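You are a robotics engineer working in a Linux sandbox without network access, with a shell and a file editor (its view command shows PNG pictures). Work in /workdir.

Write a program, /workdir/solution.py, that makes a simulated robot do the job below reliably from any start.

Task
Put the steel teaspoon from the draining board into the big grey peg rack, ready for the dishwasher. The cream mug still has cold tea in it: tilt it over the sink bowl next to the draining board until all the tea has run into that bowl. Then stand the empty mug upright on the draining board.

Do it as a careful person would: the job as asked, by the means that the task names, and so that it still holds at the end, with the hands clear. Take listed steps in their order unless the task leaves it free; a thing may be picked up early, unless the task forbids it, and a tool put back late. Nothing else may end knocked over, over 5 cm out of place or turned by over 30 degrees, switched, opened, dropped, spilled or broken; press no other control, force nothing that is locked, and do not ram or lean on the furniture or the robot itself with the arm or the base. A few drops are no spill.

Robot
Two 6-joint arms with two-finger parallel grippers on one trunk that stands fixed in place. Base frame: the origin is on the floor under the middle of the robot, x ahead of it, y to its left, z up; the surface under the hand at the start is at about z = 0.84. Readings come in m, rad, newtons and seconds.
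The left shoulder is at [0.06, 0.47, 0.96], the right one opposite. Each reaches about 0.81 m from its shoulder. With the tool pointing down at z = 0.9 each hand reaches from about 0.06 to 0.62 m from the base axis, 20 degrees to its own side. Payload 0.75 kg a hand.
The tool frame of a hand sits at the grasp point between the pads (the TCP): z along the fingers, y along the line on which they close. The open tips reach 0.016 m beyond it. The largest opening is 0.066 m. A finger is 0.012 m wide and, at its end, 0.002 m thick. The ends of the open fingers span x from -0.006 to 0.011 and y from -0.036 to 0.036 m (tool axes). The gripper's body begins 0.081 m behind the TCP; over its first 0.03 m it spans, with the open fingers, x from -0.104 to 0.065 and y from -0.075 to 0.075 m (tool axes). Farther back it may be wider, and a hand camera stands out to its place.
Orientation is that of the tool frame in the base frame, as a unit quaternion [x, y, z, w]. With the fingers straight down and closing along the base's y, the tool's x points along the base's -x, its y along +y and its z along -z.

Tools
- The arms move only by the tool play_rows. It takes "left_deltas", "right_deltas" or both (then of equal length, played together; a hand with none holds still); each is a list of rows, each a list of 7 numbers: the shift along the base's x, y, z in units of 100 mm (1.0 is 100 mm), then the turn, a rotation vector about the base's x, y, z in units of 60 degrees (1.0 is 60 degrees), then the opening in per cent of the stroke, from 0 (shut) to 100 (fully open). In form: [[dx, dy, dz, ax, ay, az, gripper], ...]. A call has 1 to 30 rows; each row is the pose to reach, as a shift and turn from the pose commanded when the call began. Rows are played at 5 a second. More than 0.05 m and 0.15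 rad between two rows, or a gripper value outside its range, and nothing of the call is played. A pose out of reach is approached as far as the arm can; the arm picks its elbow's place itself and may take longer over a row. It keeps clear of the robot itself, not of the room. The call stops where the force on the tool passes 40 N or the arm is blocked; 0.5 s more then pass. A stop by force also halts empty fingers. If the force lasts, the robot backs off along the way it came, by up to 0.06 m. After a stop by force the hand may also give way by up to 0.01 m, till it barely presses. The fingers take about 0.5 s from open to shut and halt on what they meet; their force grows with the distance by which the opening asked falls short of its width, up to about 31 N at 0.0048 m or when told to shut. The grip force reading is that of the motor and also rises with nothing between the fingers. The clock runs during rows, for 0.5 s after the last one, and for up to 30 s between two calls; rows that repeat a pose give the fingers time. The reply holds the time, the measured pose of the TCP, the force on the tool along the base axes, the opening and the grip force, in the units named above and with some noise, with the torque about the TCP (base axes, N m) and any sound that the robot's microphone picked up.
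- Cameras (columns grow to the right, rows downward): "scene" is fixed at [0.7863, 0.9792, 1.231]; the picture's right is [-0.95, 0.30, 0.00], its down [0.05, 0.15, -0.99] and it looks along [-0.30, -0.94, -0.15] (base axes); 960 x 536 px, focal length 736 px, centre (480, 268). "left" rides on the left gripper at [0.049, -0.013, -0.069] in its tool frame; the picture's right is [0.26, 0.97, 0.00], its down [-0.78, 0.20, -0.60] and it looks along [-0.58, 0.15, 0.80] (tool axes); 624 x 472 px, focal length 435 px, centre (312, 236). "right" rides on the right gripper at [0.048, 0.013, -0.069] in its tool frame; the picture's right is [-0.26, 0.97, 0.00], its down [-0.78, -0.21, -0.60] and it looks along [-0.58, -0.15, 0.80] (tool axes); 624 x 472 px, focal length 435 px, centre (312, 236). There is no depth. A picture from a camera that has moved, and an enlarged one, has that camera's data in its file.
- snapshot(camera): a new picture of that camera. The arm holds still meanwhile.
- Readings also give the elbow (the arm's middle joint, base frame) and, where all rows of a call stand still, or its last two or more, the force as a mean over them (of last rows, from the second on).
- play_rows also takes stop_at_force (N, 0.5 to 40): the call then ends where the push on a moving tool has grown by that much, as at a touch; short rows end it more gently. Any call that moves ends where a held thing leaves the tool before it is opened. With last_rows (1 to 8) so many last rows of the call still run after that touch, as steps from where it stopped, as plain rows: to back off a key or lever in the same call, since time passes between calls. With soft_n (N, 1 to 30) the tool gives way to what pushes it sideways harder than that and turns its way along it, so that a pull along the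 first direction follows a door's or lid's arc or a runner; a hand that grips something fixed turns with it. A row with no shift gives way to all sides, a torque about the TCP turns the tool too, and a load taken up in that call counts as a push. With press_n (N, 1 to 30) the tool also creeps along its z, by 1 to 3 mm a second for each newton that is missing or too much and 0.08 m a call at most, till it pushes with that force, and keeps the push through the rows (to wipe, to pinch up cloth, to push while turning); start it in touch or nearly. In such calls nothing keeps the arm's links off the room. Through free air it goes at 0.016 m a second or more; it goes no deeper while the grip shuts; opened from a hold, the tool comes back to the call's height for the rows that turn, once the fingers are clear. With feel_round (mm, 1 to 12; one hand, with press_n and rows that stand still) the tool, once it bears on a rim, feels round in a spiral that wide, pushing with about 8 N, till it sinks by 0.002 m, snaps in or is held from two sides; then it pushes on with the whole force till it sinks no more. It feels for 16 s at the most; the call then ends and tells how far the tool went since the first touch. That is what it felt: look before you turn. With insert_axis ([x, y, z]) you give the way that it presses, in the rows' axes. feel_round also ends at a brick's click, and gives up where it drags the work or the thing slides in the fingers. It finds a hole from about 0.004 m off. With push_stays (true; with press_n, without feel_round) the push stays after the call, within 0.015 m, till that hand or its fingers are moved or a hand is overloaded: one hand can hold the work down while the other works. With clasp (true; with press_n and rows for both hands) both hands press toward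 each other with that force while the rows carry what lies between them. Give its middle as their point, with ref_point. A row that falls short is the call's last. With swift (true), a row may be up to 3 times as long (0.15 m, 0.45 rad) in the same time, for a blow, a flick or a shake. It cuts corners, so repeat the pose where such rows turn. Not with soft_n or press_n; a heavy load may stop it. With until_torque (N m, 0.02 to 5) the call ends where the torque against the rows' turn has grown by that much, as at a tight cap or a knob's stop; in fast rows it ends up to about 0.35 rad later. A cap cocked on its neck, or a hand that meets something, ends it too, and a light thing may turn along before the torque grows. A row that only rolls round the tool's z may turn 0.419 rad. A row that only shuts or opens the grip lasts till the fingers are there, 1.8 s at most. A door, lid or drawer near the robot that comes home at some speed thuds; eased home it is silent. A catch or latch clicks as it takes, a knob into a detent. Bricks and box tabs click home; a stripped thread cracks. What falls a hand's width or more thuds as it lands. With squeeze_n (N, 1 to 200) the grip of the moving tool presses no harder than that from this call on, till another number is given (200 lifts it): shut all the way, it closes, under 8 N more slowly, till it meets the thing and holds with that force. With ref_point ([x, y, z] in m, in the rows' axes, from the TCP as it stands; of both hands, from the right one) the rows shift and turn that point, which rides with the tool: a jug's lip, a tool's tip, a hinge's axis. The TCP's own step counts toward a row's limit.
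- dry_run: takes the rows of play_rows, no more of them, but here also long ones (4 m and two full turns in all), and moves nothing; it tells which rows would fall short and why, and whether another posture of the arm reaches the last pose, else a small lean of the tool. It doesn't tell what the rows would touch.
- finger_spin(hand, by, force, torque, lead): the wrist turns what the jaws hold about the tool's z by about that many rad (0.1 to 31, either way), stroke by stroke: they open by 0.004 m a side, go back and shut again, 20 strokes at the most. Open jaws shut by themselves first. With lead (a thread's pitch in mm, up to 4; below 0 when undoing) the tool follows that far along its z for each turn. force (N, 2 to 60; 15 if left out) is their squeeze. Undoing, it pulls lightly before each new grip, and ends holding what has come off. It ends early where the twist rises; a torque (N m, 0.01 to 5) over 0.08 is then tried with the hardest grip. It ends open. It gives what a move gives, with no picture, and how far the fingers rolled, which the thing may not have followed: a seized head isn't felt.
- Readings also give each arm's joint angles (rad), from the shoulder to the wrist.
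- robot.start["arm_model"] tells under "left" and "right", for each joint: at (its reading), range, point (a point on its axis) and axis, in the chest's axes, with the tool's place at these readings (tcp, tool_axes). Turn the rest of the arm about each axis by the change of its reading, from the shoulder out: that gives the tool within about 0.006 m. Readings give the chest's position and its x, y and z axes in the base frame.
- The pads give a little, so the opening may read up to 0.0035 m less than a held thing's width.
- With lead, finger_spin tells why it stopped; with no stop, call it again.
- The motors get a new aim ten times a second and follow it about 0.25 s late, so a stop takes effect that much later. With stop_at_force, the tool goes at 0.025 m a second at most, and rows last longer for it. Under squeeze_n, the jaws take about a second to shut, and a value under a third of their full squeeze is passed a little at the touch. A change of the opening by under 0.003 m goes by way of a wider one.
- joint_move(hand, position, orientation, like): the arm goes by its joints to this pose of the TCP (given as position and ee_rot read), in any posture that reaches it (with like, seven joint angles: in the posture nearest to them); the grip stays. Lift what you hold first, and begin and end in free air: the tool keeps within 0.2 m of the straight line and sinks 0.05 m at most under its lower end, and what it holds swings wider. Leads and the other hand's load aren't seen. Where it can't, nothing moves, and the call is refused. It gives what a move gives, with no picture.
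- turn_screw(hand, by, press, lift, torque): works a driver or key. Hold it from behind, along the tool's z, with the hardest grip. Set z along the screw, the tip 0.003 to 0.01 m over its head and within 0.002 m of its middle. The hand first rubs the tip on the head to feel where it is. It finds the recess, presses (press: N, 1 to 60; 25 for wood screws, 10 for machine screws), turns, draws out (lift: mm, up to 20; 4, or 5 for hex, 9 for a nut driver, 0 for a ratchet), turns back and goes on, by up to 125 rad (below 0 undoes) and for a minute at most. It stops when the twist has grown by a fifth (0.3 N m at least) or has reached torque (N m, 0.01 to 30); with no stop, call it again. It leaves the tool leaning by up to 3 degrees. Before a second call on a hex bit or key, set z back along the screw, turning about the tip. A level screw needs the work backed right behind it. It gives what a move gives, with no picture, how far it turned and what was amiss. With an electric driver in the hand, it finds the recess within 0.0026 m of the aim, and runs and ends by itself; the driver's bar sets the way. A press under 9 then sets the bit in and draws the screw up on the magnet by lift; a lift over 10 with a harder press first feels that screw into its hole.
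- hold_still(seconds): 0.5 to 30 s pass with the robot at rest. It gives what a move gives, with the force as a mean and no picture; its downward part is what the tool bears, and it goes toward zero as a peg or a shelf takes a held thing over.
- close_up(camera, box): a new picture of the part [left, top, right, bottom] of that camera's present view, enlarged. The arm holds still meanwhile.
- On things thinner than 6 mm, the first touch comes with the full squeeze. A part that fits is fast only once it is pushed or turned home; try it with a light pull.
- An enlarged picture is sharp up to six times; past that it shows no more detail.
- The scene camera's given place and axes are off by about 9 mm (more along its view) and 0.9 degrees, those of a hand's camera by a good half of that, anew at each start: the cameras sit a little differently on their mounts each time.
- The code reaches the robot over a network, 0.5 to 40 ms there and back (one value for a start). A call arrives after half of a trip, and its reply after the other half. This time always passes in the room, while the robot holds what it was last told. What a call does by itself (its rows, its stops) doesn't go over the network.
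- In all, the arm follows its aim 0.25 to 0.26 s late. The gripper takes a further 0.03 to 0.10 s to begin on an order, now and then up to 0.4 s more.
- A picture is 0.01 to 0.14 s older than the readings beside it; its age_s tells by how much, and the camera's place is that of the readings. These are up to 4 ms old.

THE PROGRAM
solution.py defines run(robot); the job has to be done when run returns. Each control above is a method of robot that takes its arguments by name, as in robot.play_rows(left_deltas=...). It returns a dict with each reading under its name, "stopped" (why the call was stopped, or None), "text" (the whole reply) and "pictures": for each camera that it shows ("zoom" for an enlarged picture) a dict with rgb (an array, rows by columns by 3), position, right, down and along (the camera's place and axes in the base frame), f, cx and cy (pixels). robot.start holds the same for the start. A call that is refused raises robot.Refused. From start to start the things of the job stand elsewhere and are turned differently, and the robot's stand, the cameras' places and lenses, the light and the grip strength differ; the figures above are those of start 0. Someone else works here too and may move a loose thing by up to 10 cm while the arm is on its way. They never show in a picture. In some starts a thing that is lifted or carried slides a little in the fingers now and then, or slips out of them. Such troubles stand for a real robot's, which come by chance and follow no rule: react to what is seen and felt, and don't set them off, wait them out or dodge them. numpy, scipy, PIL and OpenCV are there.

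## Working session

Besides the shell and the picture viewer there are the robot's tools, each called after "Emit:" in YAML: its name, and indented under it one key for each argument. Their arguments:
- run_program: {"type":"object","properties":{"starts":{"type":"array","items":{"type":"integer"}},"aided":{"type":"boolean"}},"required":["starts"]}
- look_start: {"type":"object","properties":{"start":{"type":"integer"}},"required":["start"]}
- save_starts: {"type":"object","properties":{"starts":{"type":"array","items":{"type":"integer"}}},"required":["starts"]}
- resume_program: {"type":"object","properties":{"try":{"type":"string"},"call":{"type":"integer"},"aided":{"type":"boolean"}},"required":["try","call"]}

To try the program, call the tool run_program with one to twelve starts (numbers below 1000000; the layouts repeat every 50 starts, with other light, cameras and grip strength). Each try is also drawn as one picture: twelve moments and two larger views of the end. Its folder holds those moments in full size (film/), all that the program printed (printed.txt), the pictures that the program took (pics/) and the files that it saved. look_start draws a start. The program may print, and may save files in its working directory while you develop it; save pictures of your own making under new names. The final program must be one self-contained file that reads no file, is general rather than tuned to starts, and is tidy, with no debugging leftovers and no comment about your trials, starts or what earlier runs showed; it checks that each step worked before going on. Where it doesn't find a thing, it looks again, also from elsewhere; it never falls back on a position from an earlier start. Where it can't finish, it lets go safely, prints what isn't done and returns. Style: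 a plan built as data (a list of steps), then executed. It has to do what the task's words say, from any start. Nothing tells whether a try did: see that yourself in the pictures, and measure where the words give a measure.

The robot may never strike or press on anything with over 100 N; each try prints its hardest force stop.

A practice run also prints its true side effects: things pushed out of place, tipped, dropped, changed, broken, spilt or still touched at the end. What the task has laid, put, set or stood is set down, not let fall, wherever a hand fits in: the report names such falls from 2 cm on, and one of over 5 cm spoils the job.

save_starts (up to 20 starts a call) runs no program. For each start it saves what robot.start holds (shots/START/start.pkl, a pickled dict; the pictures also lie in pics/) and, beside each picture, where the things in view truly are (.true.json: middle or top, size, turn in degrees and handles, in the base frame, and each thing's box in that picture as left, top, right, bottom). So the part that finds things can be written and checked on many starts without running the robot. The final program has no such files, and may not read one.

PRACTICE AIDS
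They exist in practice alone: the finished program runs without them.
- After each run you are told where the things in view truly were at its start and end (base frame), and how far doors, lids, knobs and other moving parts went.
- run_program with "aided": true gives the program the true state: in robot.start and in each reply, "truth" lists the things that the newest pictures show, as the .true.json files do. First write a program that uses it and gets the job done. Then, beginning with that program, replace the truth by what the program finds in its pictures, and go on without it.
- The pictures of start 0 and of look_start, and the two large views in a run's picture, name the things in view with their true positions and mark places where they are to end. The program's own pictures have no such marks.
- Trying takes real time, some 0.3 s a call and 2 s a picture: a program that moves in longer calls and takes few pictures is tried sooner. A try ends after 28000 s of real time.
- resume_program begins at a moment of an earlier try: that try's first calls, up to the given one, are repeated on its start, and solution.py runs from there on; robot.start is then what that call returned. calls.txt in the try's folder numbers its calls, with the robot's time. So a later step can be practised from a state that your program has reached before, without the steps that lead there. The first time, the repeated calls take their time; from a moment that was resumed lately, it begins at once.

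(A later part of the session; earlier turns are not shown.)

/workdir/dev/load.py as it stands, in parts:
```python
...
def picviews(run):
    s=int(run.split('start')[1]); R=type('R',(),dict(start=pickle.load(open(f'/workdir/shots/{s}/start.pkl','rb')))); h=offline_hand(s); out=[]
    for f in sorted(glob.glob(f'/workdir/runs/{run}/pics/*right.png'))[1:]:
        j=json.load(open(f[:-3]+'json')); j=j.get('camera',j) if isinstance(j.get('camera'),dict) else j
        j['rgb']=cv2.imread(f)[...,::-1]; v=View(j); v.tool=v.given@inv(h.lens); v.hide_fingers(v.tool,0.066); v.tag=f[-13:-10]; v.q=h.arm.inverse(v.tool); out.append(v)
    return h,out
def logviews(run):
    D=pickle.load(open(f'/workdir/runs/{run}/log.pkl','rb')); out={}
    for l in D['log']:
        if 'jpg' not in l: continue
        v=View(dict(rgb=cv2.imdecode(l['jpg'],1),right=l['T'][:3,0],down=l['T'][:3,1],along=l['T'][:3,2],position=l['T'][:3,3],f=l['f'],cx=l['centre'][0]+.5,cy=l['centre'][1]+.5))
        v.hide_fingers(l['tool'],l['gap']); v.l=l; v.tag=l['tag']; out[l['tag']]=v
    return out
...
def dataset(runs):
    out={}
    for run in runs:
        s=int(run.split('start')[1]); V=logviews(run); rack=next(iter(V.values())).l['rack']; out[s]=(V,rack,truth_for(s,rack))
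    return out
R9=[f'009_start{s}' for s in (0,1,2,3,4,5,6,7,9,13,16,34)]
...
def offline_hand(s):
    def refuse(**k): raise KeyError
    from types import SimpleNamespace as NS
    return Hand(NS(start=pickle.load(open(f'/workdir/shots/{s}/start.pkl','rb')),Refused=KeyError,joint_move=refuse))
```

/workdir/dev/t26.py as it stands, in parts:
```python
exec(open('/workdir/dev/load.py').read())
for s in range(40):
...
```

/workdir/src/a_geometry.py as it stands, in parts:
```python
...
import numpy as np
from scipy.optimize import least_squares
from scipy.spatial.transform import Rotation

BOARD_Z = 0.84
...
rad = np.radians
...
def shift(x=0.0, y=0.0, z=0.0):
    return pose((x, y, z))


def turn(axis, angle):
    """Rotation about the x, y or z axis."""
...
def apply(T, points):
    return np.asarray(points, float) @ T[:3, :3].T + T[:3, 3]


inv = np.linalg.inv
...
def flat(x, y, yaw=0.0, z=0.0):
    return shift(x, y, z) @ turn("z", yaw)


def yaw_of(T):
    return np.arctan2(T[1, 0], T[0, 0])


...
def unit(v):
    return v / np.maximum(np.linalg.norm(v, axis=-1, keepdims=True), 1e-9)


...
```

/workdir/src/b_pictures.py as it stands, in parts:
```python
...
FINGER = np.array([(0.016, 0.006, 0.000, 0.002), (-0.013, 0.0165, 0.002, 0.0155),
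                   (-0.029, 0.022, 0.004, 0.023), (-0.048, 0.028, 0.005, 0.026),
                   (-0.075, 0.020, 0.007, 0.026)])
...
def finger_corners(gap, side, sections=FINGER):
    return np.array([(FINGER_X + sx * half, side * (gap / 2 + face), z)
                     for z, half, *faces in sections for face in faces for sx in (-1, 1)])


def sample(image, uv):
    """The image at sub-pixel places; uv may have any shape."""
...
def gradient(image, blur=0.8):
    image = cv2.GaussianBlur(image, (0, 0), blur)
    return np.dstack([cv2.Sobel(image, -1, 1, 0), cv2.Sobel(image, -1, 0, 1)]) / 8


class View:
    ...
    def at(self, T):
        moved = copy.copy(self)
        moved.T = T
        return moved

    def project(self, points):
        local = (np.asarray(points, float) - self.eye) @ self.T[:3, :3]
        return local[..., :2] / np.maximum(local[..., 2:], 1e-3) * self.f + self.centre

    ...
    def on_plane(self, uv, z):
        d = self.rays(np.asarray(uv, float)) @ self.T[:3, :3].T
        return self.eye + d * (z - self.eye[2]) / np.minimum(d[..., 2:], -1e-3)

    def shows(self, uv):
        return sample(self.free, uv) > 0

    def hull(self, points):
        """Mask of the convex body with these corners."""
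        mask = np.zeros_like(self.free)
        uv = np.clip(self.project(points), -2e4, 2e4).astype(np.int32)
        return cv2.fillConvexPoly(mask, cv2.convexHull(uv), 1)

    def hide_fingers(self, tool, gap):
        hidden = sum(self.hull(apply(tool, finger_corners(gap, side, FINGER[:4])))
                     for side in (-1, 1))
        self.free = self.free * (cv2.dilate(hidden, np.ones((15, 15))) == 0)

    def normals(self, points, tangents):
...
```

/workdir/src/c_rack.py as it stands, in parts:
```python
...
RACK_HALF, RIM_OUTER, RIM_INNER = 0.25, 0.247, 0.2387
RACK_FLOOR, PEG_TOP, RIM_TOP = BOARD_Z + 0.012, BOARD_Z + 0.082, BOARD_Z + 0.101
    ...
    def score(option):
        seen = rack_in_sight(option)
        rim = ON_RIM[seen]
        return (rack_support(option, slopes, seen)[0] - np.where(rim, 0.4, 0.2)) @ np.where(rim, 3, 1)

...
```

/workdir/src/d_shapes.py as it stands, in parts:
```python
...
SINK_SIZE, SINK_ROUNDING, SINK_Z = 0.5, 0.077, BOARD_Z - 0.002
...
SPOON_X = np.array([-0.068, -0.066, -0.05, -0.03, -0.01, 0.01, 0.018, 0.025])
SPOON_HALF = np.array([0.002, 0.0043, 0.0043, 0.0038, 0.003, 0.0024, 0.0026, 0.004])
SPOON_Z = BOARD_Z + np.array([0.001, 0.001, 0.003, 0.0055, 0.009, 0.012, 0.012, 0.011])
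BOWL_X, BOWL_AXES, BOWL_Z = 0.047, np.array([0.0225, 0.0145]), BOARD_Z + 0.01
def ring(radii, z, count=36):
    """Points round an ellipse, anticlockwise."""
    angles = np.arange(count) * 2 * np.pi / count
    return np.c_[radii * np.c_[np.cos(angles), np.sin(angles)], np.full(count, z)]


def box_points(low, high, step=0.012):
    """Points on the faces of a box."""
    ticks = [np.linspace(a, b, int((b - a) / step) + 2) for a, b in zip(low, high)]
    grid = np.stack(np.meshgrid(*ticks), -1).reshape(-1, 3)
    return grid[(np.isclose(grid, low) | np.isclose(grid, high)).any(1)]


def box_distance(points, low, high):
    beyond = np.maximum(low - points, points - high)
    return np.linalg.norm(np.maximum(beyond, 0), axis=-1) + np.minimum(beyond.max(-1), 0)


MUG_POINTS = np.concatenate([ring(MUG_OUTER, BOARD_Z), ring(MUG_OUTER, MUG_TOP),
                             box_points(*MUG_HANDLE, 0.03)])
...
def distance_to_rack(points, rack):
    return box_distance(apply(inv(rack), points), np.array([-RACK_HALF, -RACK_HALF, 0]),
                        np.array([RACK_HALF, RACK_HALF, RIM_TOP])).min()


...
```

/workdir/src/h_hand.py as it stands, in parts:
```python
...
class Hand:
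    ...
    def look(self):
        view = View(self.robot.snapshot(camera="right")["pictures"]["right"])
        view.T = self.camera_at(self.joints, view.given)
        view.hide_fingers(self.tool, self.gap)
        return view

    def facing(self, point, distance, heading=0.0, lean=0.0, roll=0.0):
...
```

View /workdir/dev/m2.png

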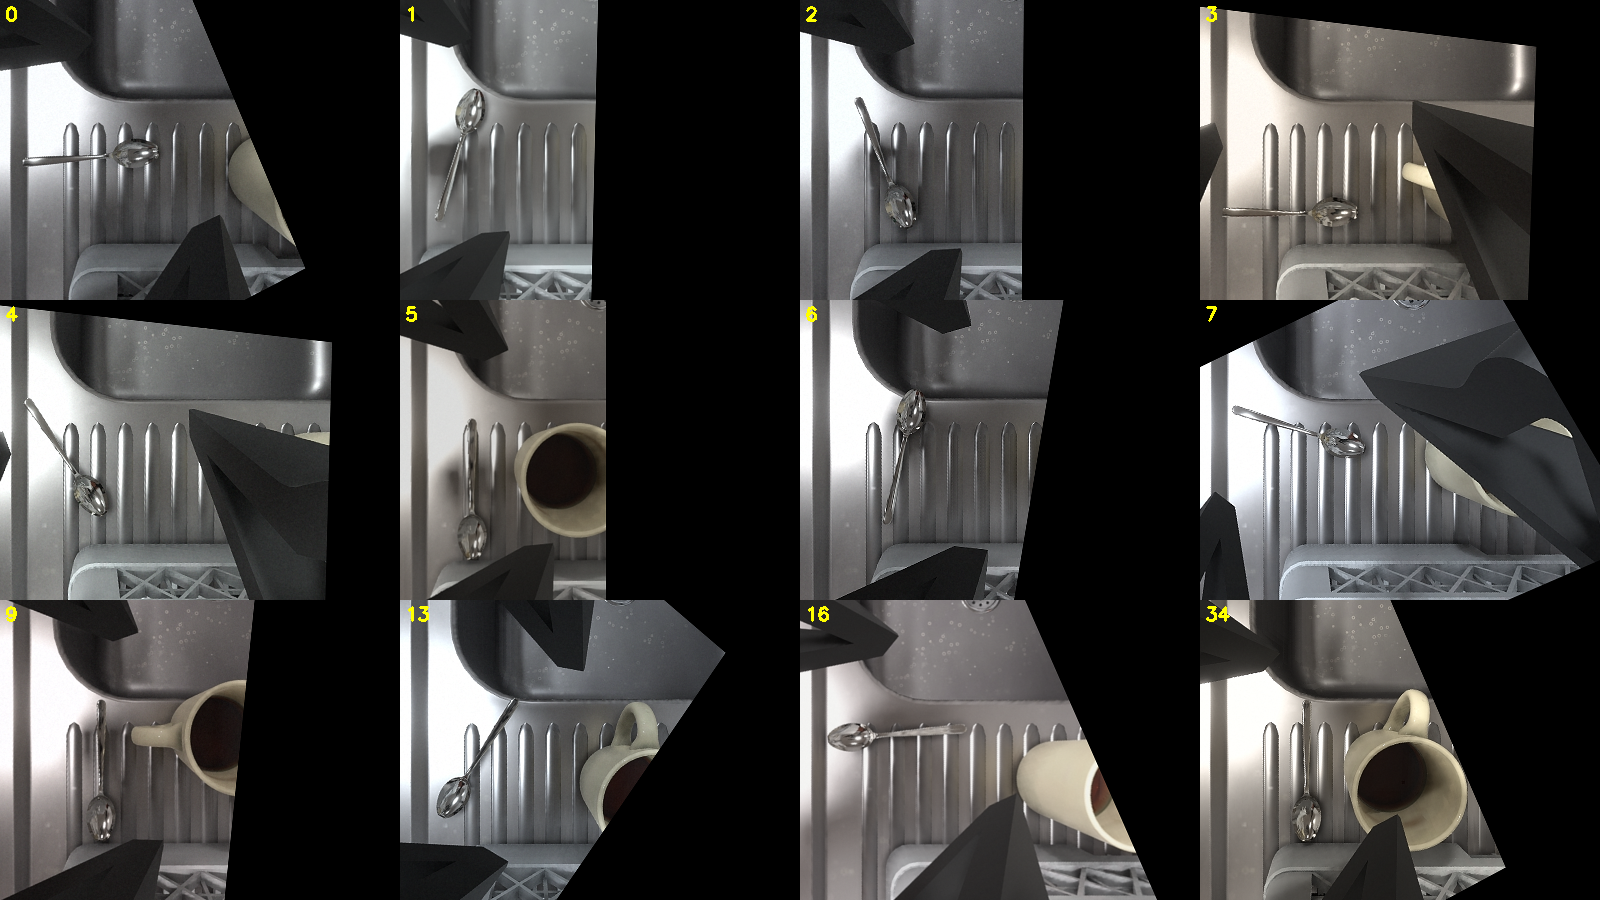

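View /workdir/dev/m1.png

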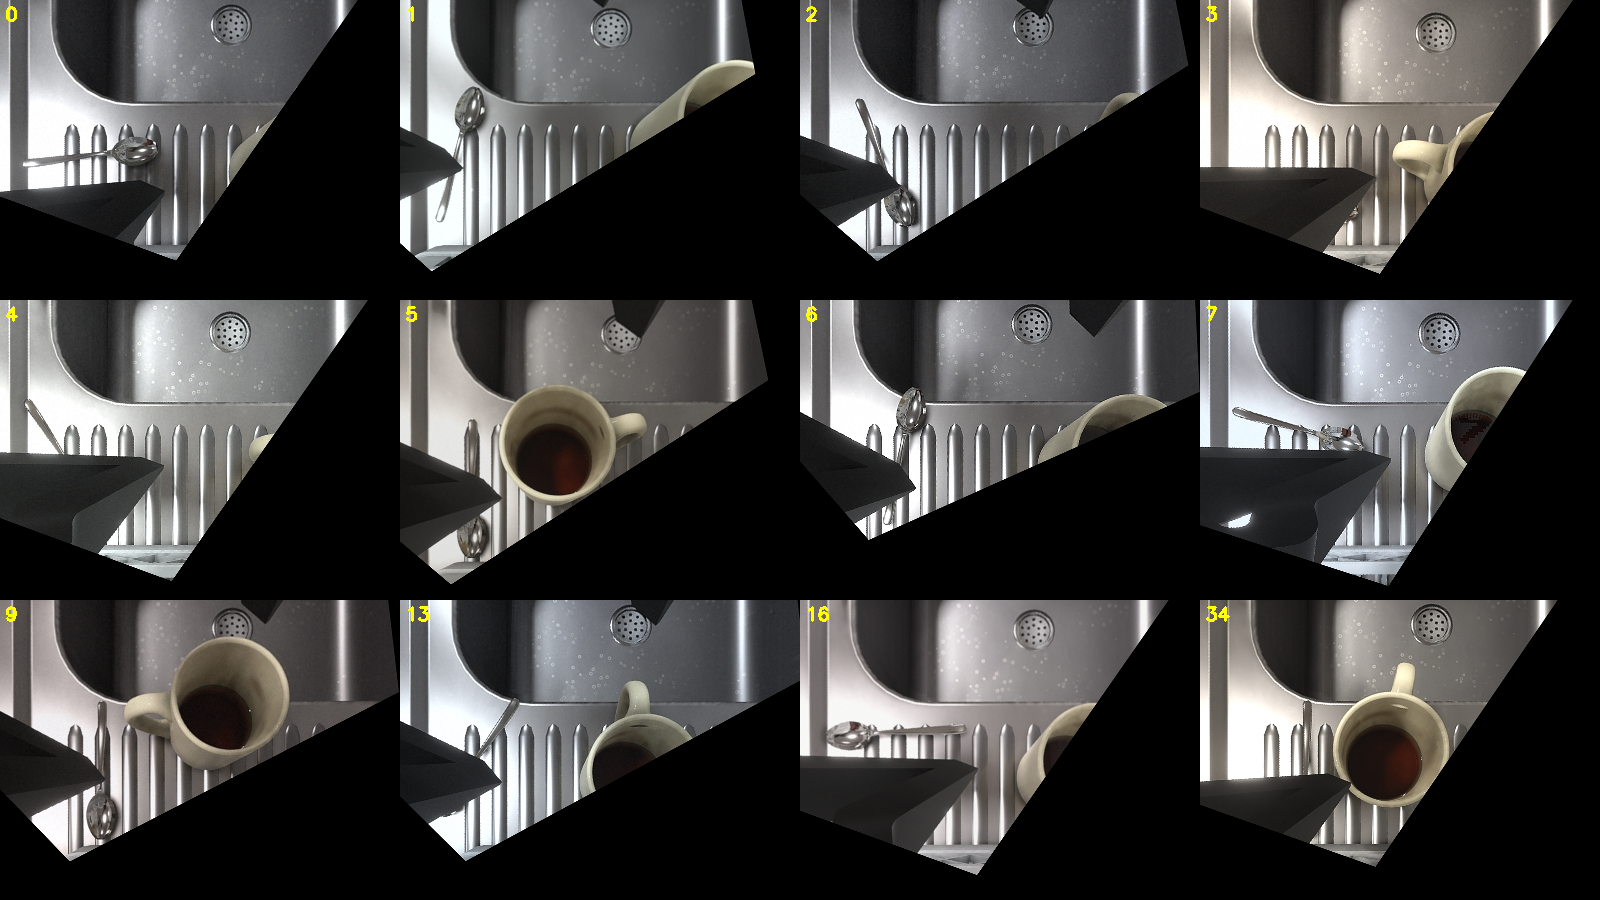

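```bash
cd /workdir; cat > src/f_finding.py <<'E'
# ---------------------------------------------------------------- finding things in pictures

PIXEL = 0.001


class Chart:
    """A level patch of a frame, on which pictures are redrawn as if seen from straight above."""

    def __init__(self, frame, low, high, z):
        self.frame = frame @ shift(*low)
        self.z = z
        x, y = np.meshgrid(*(np.arange(0, b - a, PIXEL) for a, b in zip(low, high)))
        self.points = apply(self.frame, np.dstack([x, y, np.full_like(x, z)]))

    def draw(self, view, image):
        """An image of the view on the chart, and where it is not hidden."""
        uv = view.project(self.points)
        return sample(image, uv), view.shows(uv)

    def edges(self, view):
        """Edges as complex numbers: their angle is twice the normal's, their size up to 1."""
        grey, shown = self.draw(view, np.log(view.grey + 40))
        slope = gradient(grey, 0.7) @ (1, 1j)
        return slope ** 2 / (np.abs(slope) ** 2 + 0.03 ** 2) * shown

    def pixels(self, view, points):
        return apply(inv(self.frame), view.on_plane(view.project(points), self.z))[:, :2] / PIXEL

    def search(self, field, points, weights, yaws):
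        """The pose at which the field, weighted at these points of a thing, sums up highest."""
        reach = int(np.linalg.norm(points[:, :2], axis=1).max() / PIXEL) + 2
        spectrum, options = np.fft.fft2(np.pad(field, (0, reach)).astype(np.complex64)), []
        for yaw in yaws:
            kernel = np.zeros_like(spectrum)
            x, y = np.round(apply(turn("z", yaw), points)[:, :2] / PIXEL).astype(int).T
            np.add.at(kernel, (y, x), weights * np.exp(2j * yaw) if np.iscomplexobj(weights) else weights)
            total = np.fft.ifft2(spectrum * np.fft.fft2(kernel).conj()).real[:-reach, :-reach]
            y, x = np.unravel_index(total.argmax(), total.shape)
            options.append((total[y, x], self.frame @ flat(x * PIXEL, y * PIXEL, yaw)))
        return max(options, key=first)[1]

    def fit(self, views, fields, outline, yaws):
        """The best pose of an outline on the views' edges, and the share of it that they bear out."""
        points, tangents = outline
        weights = -(tangents[:, :2] @ (1, 1j)) ** 2
        blurred = sum(gaussian_filter(field, 1.0) for field in fields)

        def support(T):
            turned = (weights * np.exp(2j * yaw_of(inv(self.frame) @ T))).conj()
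            places = [self.pixels(view, apply(T, points)) for view in views]
            return sum((sample(np.dstack([field.real, field.imag]), uv) @ (1, 1j) * turned).real.sum()
                       for field, uv in zip(fields, places))

        T = climb(support, self.search(blurred, points, weights, yaws))
        seen = sum(view.shows(view.project(apply(T, points))).sum() for view in views)
        return T, support(T) / max(seen, 0.7 * len(points))


def climb(score, T):
    """The nearby pose on the same level with the highest score."""
    for step in (0.002, 0.001, 0.0005):
        moves = [flat(*sign * step * move) for move in np.diag([1, 1, 20]) for sign in (-1, 1)]
        best = score(T)
        for _ in range(8):
            value, moved = max(((score(T @ move), T @ move) for move in moves), key=first)
            if value <= best:
                break
            best, T = value, moved
    return T


def outline_of(corners, step):
    """Evenly spaced points along a line through these corners, with their tangents."""
    length = np.r_[0, np.cumsum(np.linalg.norm(np.diff(corners, axis=0), axis=1))]
    points = np.array([np.interp(np.arange(0, length[-1], step), length, c) for c in corners.T]).T
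    return (points[1:] + points[:-1]) / 2, unit(np.diff(points, axis=0) * (1, 1, 0))


SPOON_OUTLINE = outline_of(np.concatenate([
    np.c_[SPOON_X, -SPOON_HALF, SPOON_Z], np.roll(ring(BOWL_AXES, BOWL_Z), 18, 0)[3:-2] + (BOWL_X, 0, 0),
    np.c_[SPOON_X, SPOON_HALF, SPOON_Z][::-1]]), 0.002)
SINK_OUTLINE = outline_of(np.concatenate([
    [(0, 0.12, SINK_Z)], ring(SINK_ROUNDING, SINK_Z)[18:28] + (SINK_ROUNDING, SINK_ROUNDING, 0),
    [(0.17, 0, SINK_Z)]]), 0.002)


def find_sink(views, rack):
    chart = Chart(rack @ shift(-RACK_HALF, RACK_HALF), (-0.15, 0.02), (0.32, 0.38), SINK_Z)
    views = [view.without(apply(rack, RACK_CORNERS)) for view in views]
    return chart.fit(views, [chart.edges(view) for view in views], SINK_OUTLINE, rad(np.arange(-6, 7, 2)))


def without_ribs(field):
    """Edges that do not run on along the chart's y, as those of the draining board do."""
    usual = [np.ma.median(np.ma.masked_where(field == 0, part), axis=0).filled(0)
             for part in (field.real, field.imag)]
    return (field - usual[0] - 1j * usual[1]) * (field != 0)


def find_spoon(views, scene):
    chart = Chart(scene.sink, (-0.06, -0.22), (0.36, 0.05), BOARD_Z + 0.007)
    views = [view.without(apply(scene.rack, RACK_CORNERS), apply(scene.mug, MUG_POINTS)) for view in views]
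    fields = [without_ribs(chart.edges(view)) for view in views]
    return chart.fit(views, fields, SPOON_OUTLINE, rad(np.arange(0, 360, 4)))
E
python3 - <<'E'
import re
p='/workdir/src/a_geometry.py'; s=open(p).read()
s=s.replace("from scipy.optimize import least_squares\n","from scipy.ndimage import gaussian_filter\nfrom scipy.optimize import least_squares\n"); open(p,'w').write(s)
p='/workdir/src/b_pictures.py'; s=open(p).read()
s=s.replace('''    def hide_fingers(self, tool, gap):
        hidden = sum(self.hull(apply(tool, finger_corners(gap, side, FINGER[:4])))
                     for side in (-1, 1))
        self.free = self.free * (cv2.dilate(hidden, np.ones((15, 15))) == 0)
''','''    def without(self, *bodies):
        """The view with all that lies behind these convex bodies hidden."""
        rest = copy.copy(self)
        rest.free = self.free * (cv2.dilate(sum(map(self.hull, bodies)), np.ones((15, 15))) == 0)
        return rest

    def without_fingers(self, tool, gap):
        return self.without(*(apply(tool, finger_corners(gap, side, FINGER[:4])) for side in (-1, 1)))
''')
s=s.replace('''        mask = np.zeros_like(self.free)
        uv = np.clip(self.project(points), -2e4, 2e4).astype(np.int32)
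        return cv2.fillConvexPoly(mask, cv2.convexHull(uv), 1)
''','''        mask, points = np.zeros_like(self.free), points[(points - self.eye) @ self.T[:3, 2] > 0.005]
        uv = np.clip(self.project(points), -2e4, 2e4).astype(np.int32)
        return cv2.fillConvexPoly(mask, cv2.convexHull(uv), 1) if len(uv) else mask
''')
open(p,'w').write(s)
p='/workdir/src/h_hand.py'; s=open(p).read()
s=s.replace('''        view.hide_fingers(self.tool, self.gap)
        return view
''','''        return view.without_fingers(self.tool, self.gap)
'''); open(p,'w').write(s)
p='/workdir/src/d_shapes.py'; s=open(p).read()
s=s.replace('''MUG_POINTS = np''','''RACK_BOX = np.array([(-RACK_HALF, -RACK_HALF, BOARD_Z), (RACK_HALF, RACK_HALF, RIM_TOP)])
RACK_CORNERS = box_points(*RACK_BOX, 0.04)
MUG_POINTS = np''')
s=s.replace('''    return box_distance(apply(inv(rack), points), np.array([-RACK_HALF, -RACK_HALF, 0]),
                        np.array([RACK_HALF, RACK_HALF, RIM_TOP])).min()''','''    return box_distance(apply(inv(rack), points), *RACK_BOX).min()''')
open(p,'w').write(s)
p='/workdir/dev/load.py'; s=open(p).read()
s=s.replace("v.hide_fingers(v.tool,0.066)","v=v.without_fingers(v.tool,0.066)").replace("v.hide_fingers(l['tool'],l['gap'])","v=v.without_fingers(l['tool'],l['gap'])")
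s+='''
from types import SimpleNamespace as NS
def err(T,R):
    d=inv(R)@T; return f"{d[0,3]*1e3:5.1f},{d[1,3]*1e3:5.1f},{np.degrees(yaw_of(d)):5.1f}"
'''
open(p,'w').write(s)
E
cat > dev/t29.py <<'E'
exec(open('dev/load.py').read())
D=dataset(R9)
for s,(V,rack,t) in D.items():
    F=t['sink']@shift(-0.256,-0.26); sc=NS(rack=rack,sink=F,mug=t['mug']); print(s,end=' '); t0=time.time()
    for tags in (['B','C'],['A'],['B'],['C']):
        T,q=find_sink([V[k] for k in tags],rack); print(''.join(tags),err(T,F),f'{q:.2f}',end=' | ')
    print(f'{time.time()-t0:.1f}')
for s,(V,rack,t) in D.items():
    F=t['sink']@shift(-0.256,-0.26); sc=NS(rack=rack,sink=F,mug=t['mug']); print(s,end=' '); t0=time.time()
    for tags in (['A','B','C'],['B'],['S1'],['S2'],['S3']):
        T,q=find_spoon([V[k] for k in tags],sc); print(''.join(tags),err(T,t['spoon']),f'{q:.2f}',end=' | ')
    print(f'{time.time()-t0:.1f}')
E
python3 dev/t29.py
```

```text
0 BC   4.0,  1.0,  0.0 0.92 | A 232.1, -7.2,  4.3 0.58 | B   5.0,  1.0,  0.0 0.87 | C   4.0, -1.0,  0.0 0.93 | 0.7
1 BC  -2.0,  1.0,  0.0 0.89 | A   3.0,  0.5,  0.0 0.67 | B  -2.0,  1.0,  0.0 0.82 | C  -2.0,  1.0,  0.0 0.87 | 0.6
2 BC   5.0,  1.0, -0.0 0.91 | A   3.0,  0.0, -0.0 0.75 | B  -1.5,  1.0, -0.0 0.94 | C   9.0, -4.0,  2.0 0.94 | 0.6
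3 BC   8.0, -4.5,  2.0 0.89 | A   6.0, -5.0,  2.0 0.58 | B  -2.0, -0.0,  0.0 0.92 | C   8.5, -4.0,  2.0 0.92 | 0.6
4 BC   4.0,  0.0,  0.0 0.91 | A   4.5, -5.0,  2.0 0.64 | B  -1.5,  0.0,  0.0 0.93 | C   4.5, -2.0,  0.0 0.94 | 0.6
5 BC  -1.0,  1.0,  0.0 0.67 | A 218.0,  7.8, -3.7 0.57 | B  -1.5,  0.0,  0.0 0.73 | C  -1.0,  2.0,  0.0 0.63 | 0.6
6 BC  10.0, -3.5,  2.0 0.79 | A 225.6,  4.4, -2.0 0.62 | B   0.5,  2.0,  0.0 0.81 | C   7.0, -1.0,  0.0 0.81 | 0.6
7 BC   4.5,  0.0,  0.0 0.91 | A   1.0,  0.5,  0.0 0.83 | B   2.5, -3.5,  2.0 0.72 | C   5.0, -2.0,  0.0 0.95 | 0.6
9 BC  11.5, -6.7,  6.0 0.67 | A 209.5, 49.9, -6.0 0.42 | B   4.5, -2.5,  2.0 0.86 | C  13.1, -6.5,  6.0 0.58 | 0.6
13 BC   4.5, -0.0,  0.0 0.87 | A 228.7,  9.0, -4.0 0.53 | B   5.0,  0.0,  0.0 0.91 | C   4.5, -1.0,  0.0 0.87 | 0.6
16 BC   4.0, -1.0, -0.0 0.86 | A 141.9,-104.5, -5.4 0.42 | B   2.0,  0.0, -0.0 0.70 | C   4.0, -1.0, -0.0 0.93 | 0.5
34 BC   7.0, -1.5,  2.0 0.80 | A 225.0, -4.0,  2.0 0.66 | B   4.0,  2.0, -0.0 0.80 | C  10.5, -5.5,  4.0 0.83 | 0.5
0 ABC  -0.0, -0.2,  0.7 0.59 | B  38.1, 57.4,175.0 0.66 | S1  -4.0,  0.3, -0.4 0.53 | S2  -0.4,  1.1,  0.1 0.69 | S3  -5.6, -0.6,  0.7 0.63 | 3.8
1 ABC  71.4,-49.3,112.7 0.52 | B  74.2,-51.0,111.0 0.66 | S1  68.6,-49.6,104.1 0.48 | S2  -0.0, -1.0, -1.0 0.66 | S3  66.5,-36.1,101.3 0.49 | 4.0
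2 ABC -40.9, 61.2,-108.0 0.48 | B -47.0, 60.0,-112.0 0.66 | S1 -42.2, 59.6,-108.0 0.58 | S2 -57.3, 40.2,-131.4 0.59 | S3 -32.4, 58.3,-111.4 0.63 | 3.9
3 ABC  39.7,105.7,176.3 0.45 | B  37.4,110.8,179.7 0.59 | S1   1.0,  0.4, -0.9 0.68 | S2   0.0, -0.0, -0.9 0.87 | S3  -2.1, -2.0,  0.3 0.50 | 3.7
4 ABC  -9.1, 79.7,-119.8 0.44 | B -16.9, 75.3,-126.7 0.61 | S1  -0.1,  0.8, -2.7 0.40 | S2 -10.5, 78.2,-129.0 0.48 | S3  -4.3, 79.4,-118.7 0.55 | 3.7
5 ABC -91.2, 35.5,-97.4 0.32 | B -95.3, 25.3, 62.0 0.41 | S1 -81.5,154.5,-87.7 0.50 | S2  -0.5,  0.5,  0.3 0.41 | S3 -80.0, -8.0,-87.7 0.26 | 3.8
6 ABC  69.5,-52.7,109.3 0.39 | B  65.9, -9.9,103.6 0.63 | S1  68.4,-27.3,103.0 0.66 | S2  65.7,-22.2,-89.6 0.61 | S3  56.3, -3.9,105.9 0.52 | 3.6
7 ABC   0.4,  0.1,  0.9 0.63 | B   3.4,  0.9,  1.4 0.69 | S1  -1.6,  1.6,  1.4 0.53 | S2  -0.4,  0.2,  0.3 0.73 | S3  18.1, 29.9,-162.6 0.71 | 3.8
9 ABC -72.0, 18.5,-88.9 0.46 | B -73.5, 23.5,-88.3 0.73 | S1 -68.4, 24.1,-82.0 0.48 | S2 -71.9, 23.0,-91.1 0.65 | S3 -83.2,-16.4,-117.4 0.39 | 3.8
13 ABC -71.7,  7.6,-53.0 0.52 | B -70.5, -1.6,-60.4 0.65 | S1 -70.5,  1.3,-55.9 0.56 | S2  -1.1, -0.0,  0.7 0.54 | S3 -63.1,  0.8,-56.4 0.45 | 3.8
16 ABC  -0.5, -0.0,  0.6 0.73 | B   0.5,  0.5, -0.0 0.76 | S1  -0.1, -0.9,  0.6 0.68 | S2  -0.5,  0.5,  0.6 0.68 | S3  -0.9,  1.0,  0.6 0.76 | 3.8
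34 ABC -70.1,  7.0,-94.0 0.41 | B -75.0, 11.0,-91.1 0.73 | S1   2.1, -0.6,  2.0 0.36 | S2 -74.4,  6.5,-92.3 0.70 | S3 -64.8,  2.8,-98.0 0.52 | 3.8
```

```bash
cd /workdir; cat > dev/t30.py <<'E'
exec(open('dev/load.py').read())
D=dataset(R9); ims=[]
for s in (1,5,6,9):
    V,rack,t=D[s]; F=t['sink']@shift(-0.256,-0.26)
    chart=Chart(F,(-0.05,-0.16),(0.11,0.04),BOARD_Z+0.007); row=[]
    for tag in ('S1','S2','S3'):
        v=V[tag].without(apply(rack,RACK_CORNERS),apply(t['mug'],MUG_POINTS))
        im,sh=chart.draw(v,v.rgb); f=without_ribs(chart.edges(v))
        hsv=np.dstack([(np.angle(f)%(2*np.pi))/(2*np.pi)*180,np.full(f.shape,255),np.clip(np.abs(f)*255,0,255)]).astype(np.uint8)
        row+=[im[::-1,:,::-1],cv2.cvtColor(hsv,cv2.COLOR_HSV2BGR)[::-1]]
    ims.append(np.hstack(row))
cv2.imwrite('dev/m1.png',cv2.resize(np.vstack(ims),None,fx=1.7,fy=1.7,interpolation=cv2.INTER_CUBIC))
E
python3 dev/t30.py
```

```text
(no output)
```

View /workdir/dev/m1.png

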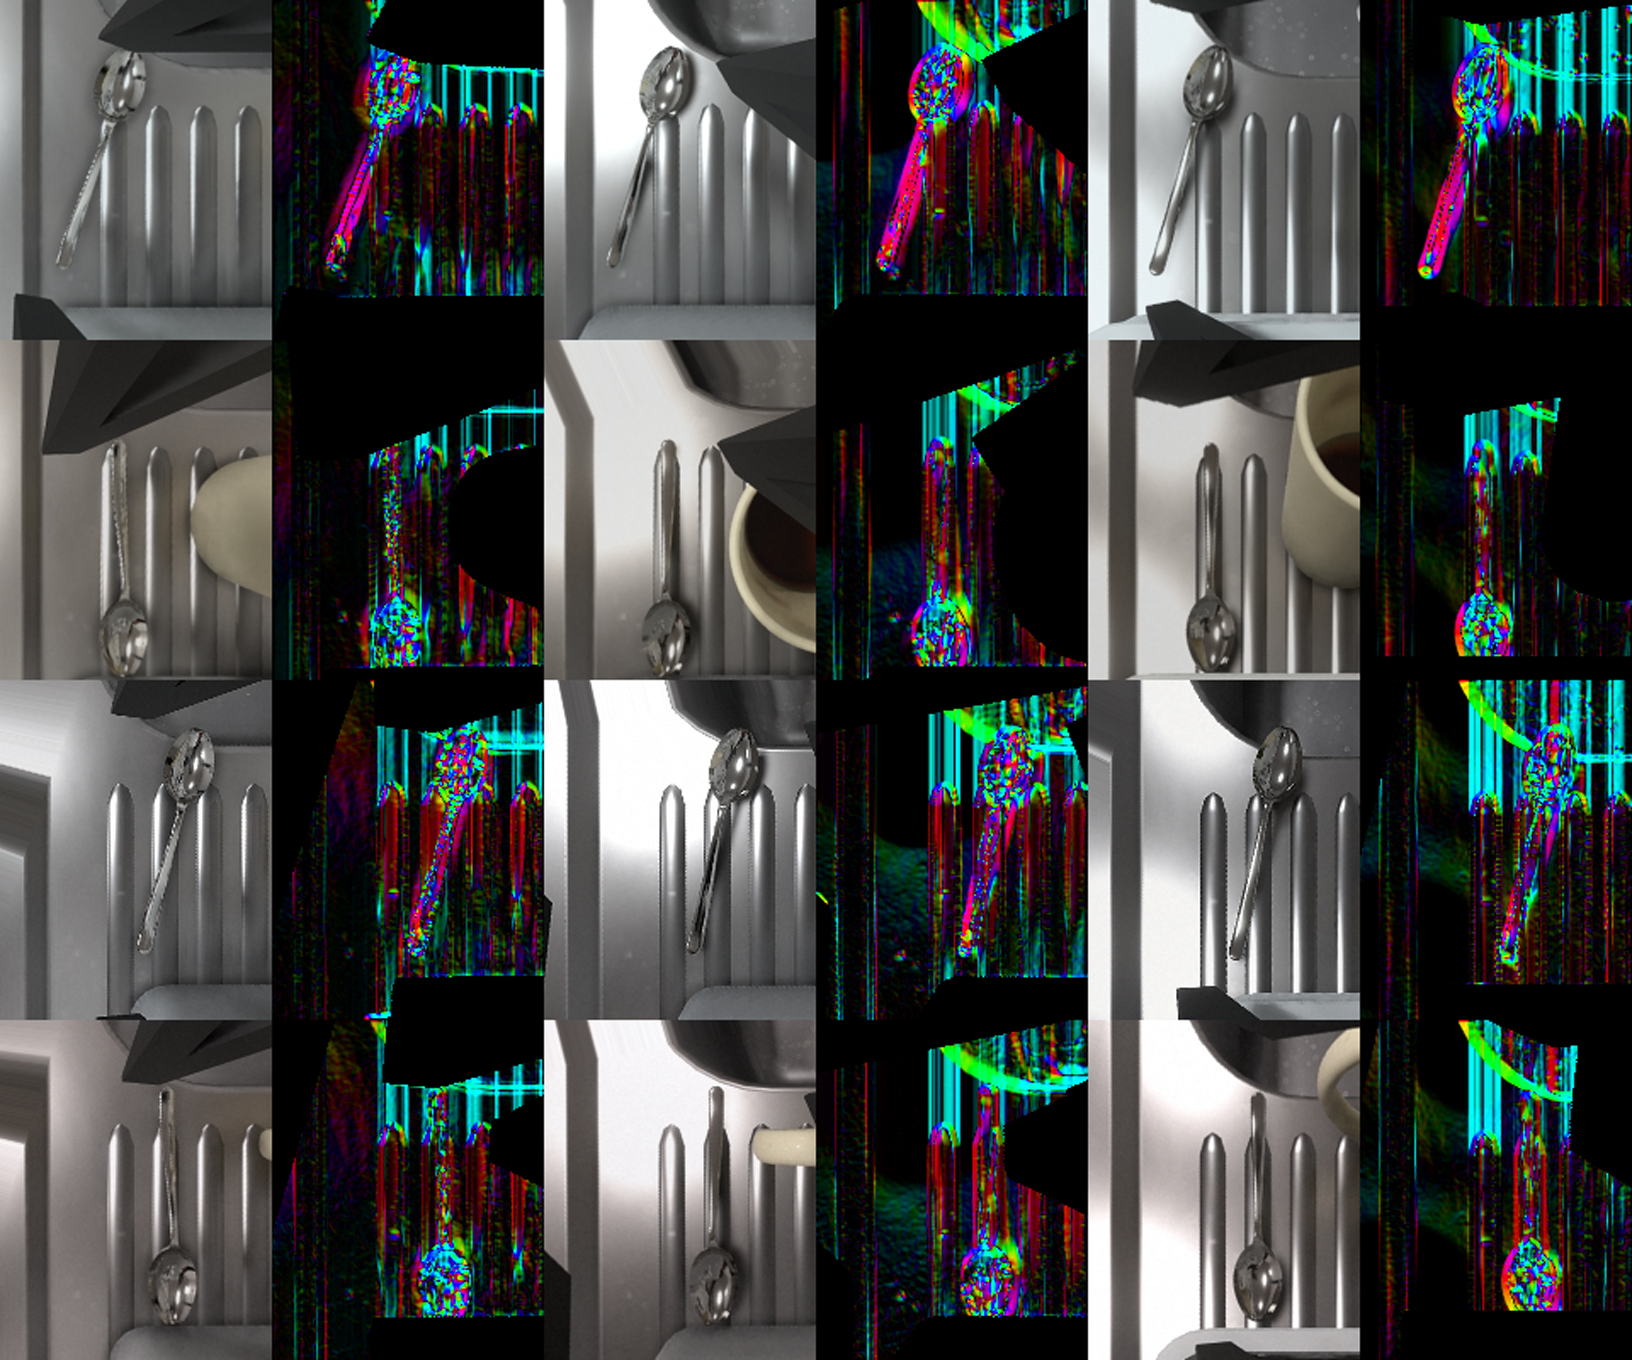

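```bash
cd /workdir; cat > dev/t31.py <<'E'
exec(open('dev/load.py').read())
D=dataset(R9); ims=[]
def feats(chart,v):
    grey,sh=chart.draw(v,np.log(v.grey+40)); g=gradient(grey,0.5)
    a=np.tanh((g[...,1]/0.03)**2)*sh
    gg=g@(1,1j); E=gaussian_filter(np.abs(gg)**2,1.2); Cc=np.abs(gaussian_filter(gg**2,1.2)); lam=(E-Cc)/2
    b=lam/(lam+0.012**2)*sh
    lap=np.abs(cv2.Laplacian(cv2.GaussianBlur(np.log(v.grey+40),(0,0),0.7),-1)); c,_=chart.draw(v,cv2.GaussianBlur(lap,(0,0),1)); c=np.tanh((c/0.06)**2)*sh
    return a,b,c
for s in (1,5,9,34,16):
    V,rack,t=D[s]; F=t['sink']@shift(-0.256,-0.26)
    chart=Chart(F,(-0.05,-0.16),(0.09,0.04),BOARD_Z+0.007); row=[]
    for tag in ('B','S2','S3'):
        v=V[tag].without(apply(rack,RACK_CORNERS),apply(t['mug'],MUG_POINTS))
        im,sh=chart.draw(v,v.grey)
        row+=[im[::-1]]+[255*f[::-1] for f in feats(chart,v)]
    ims.append(np.hstack(row))
cv2.imwrite('dev/m1.png',np.vstack(ims).astype(np.uint8))
E
python3 dev/t31.py
```

```text
(no output)
```

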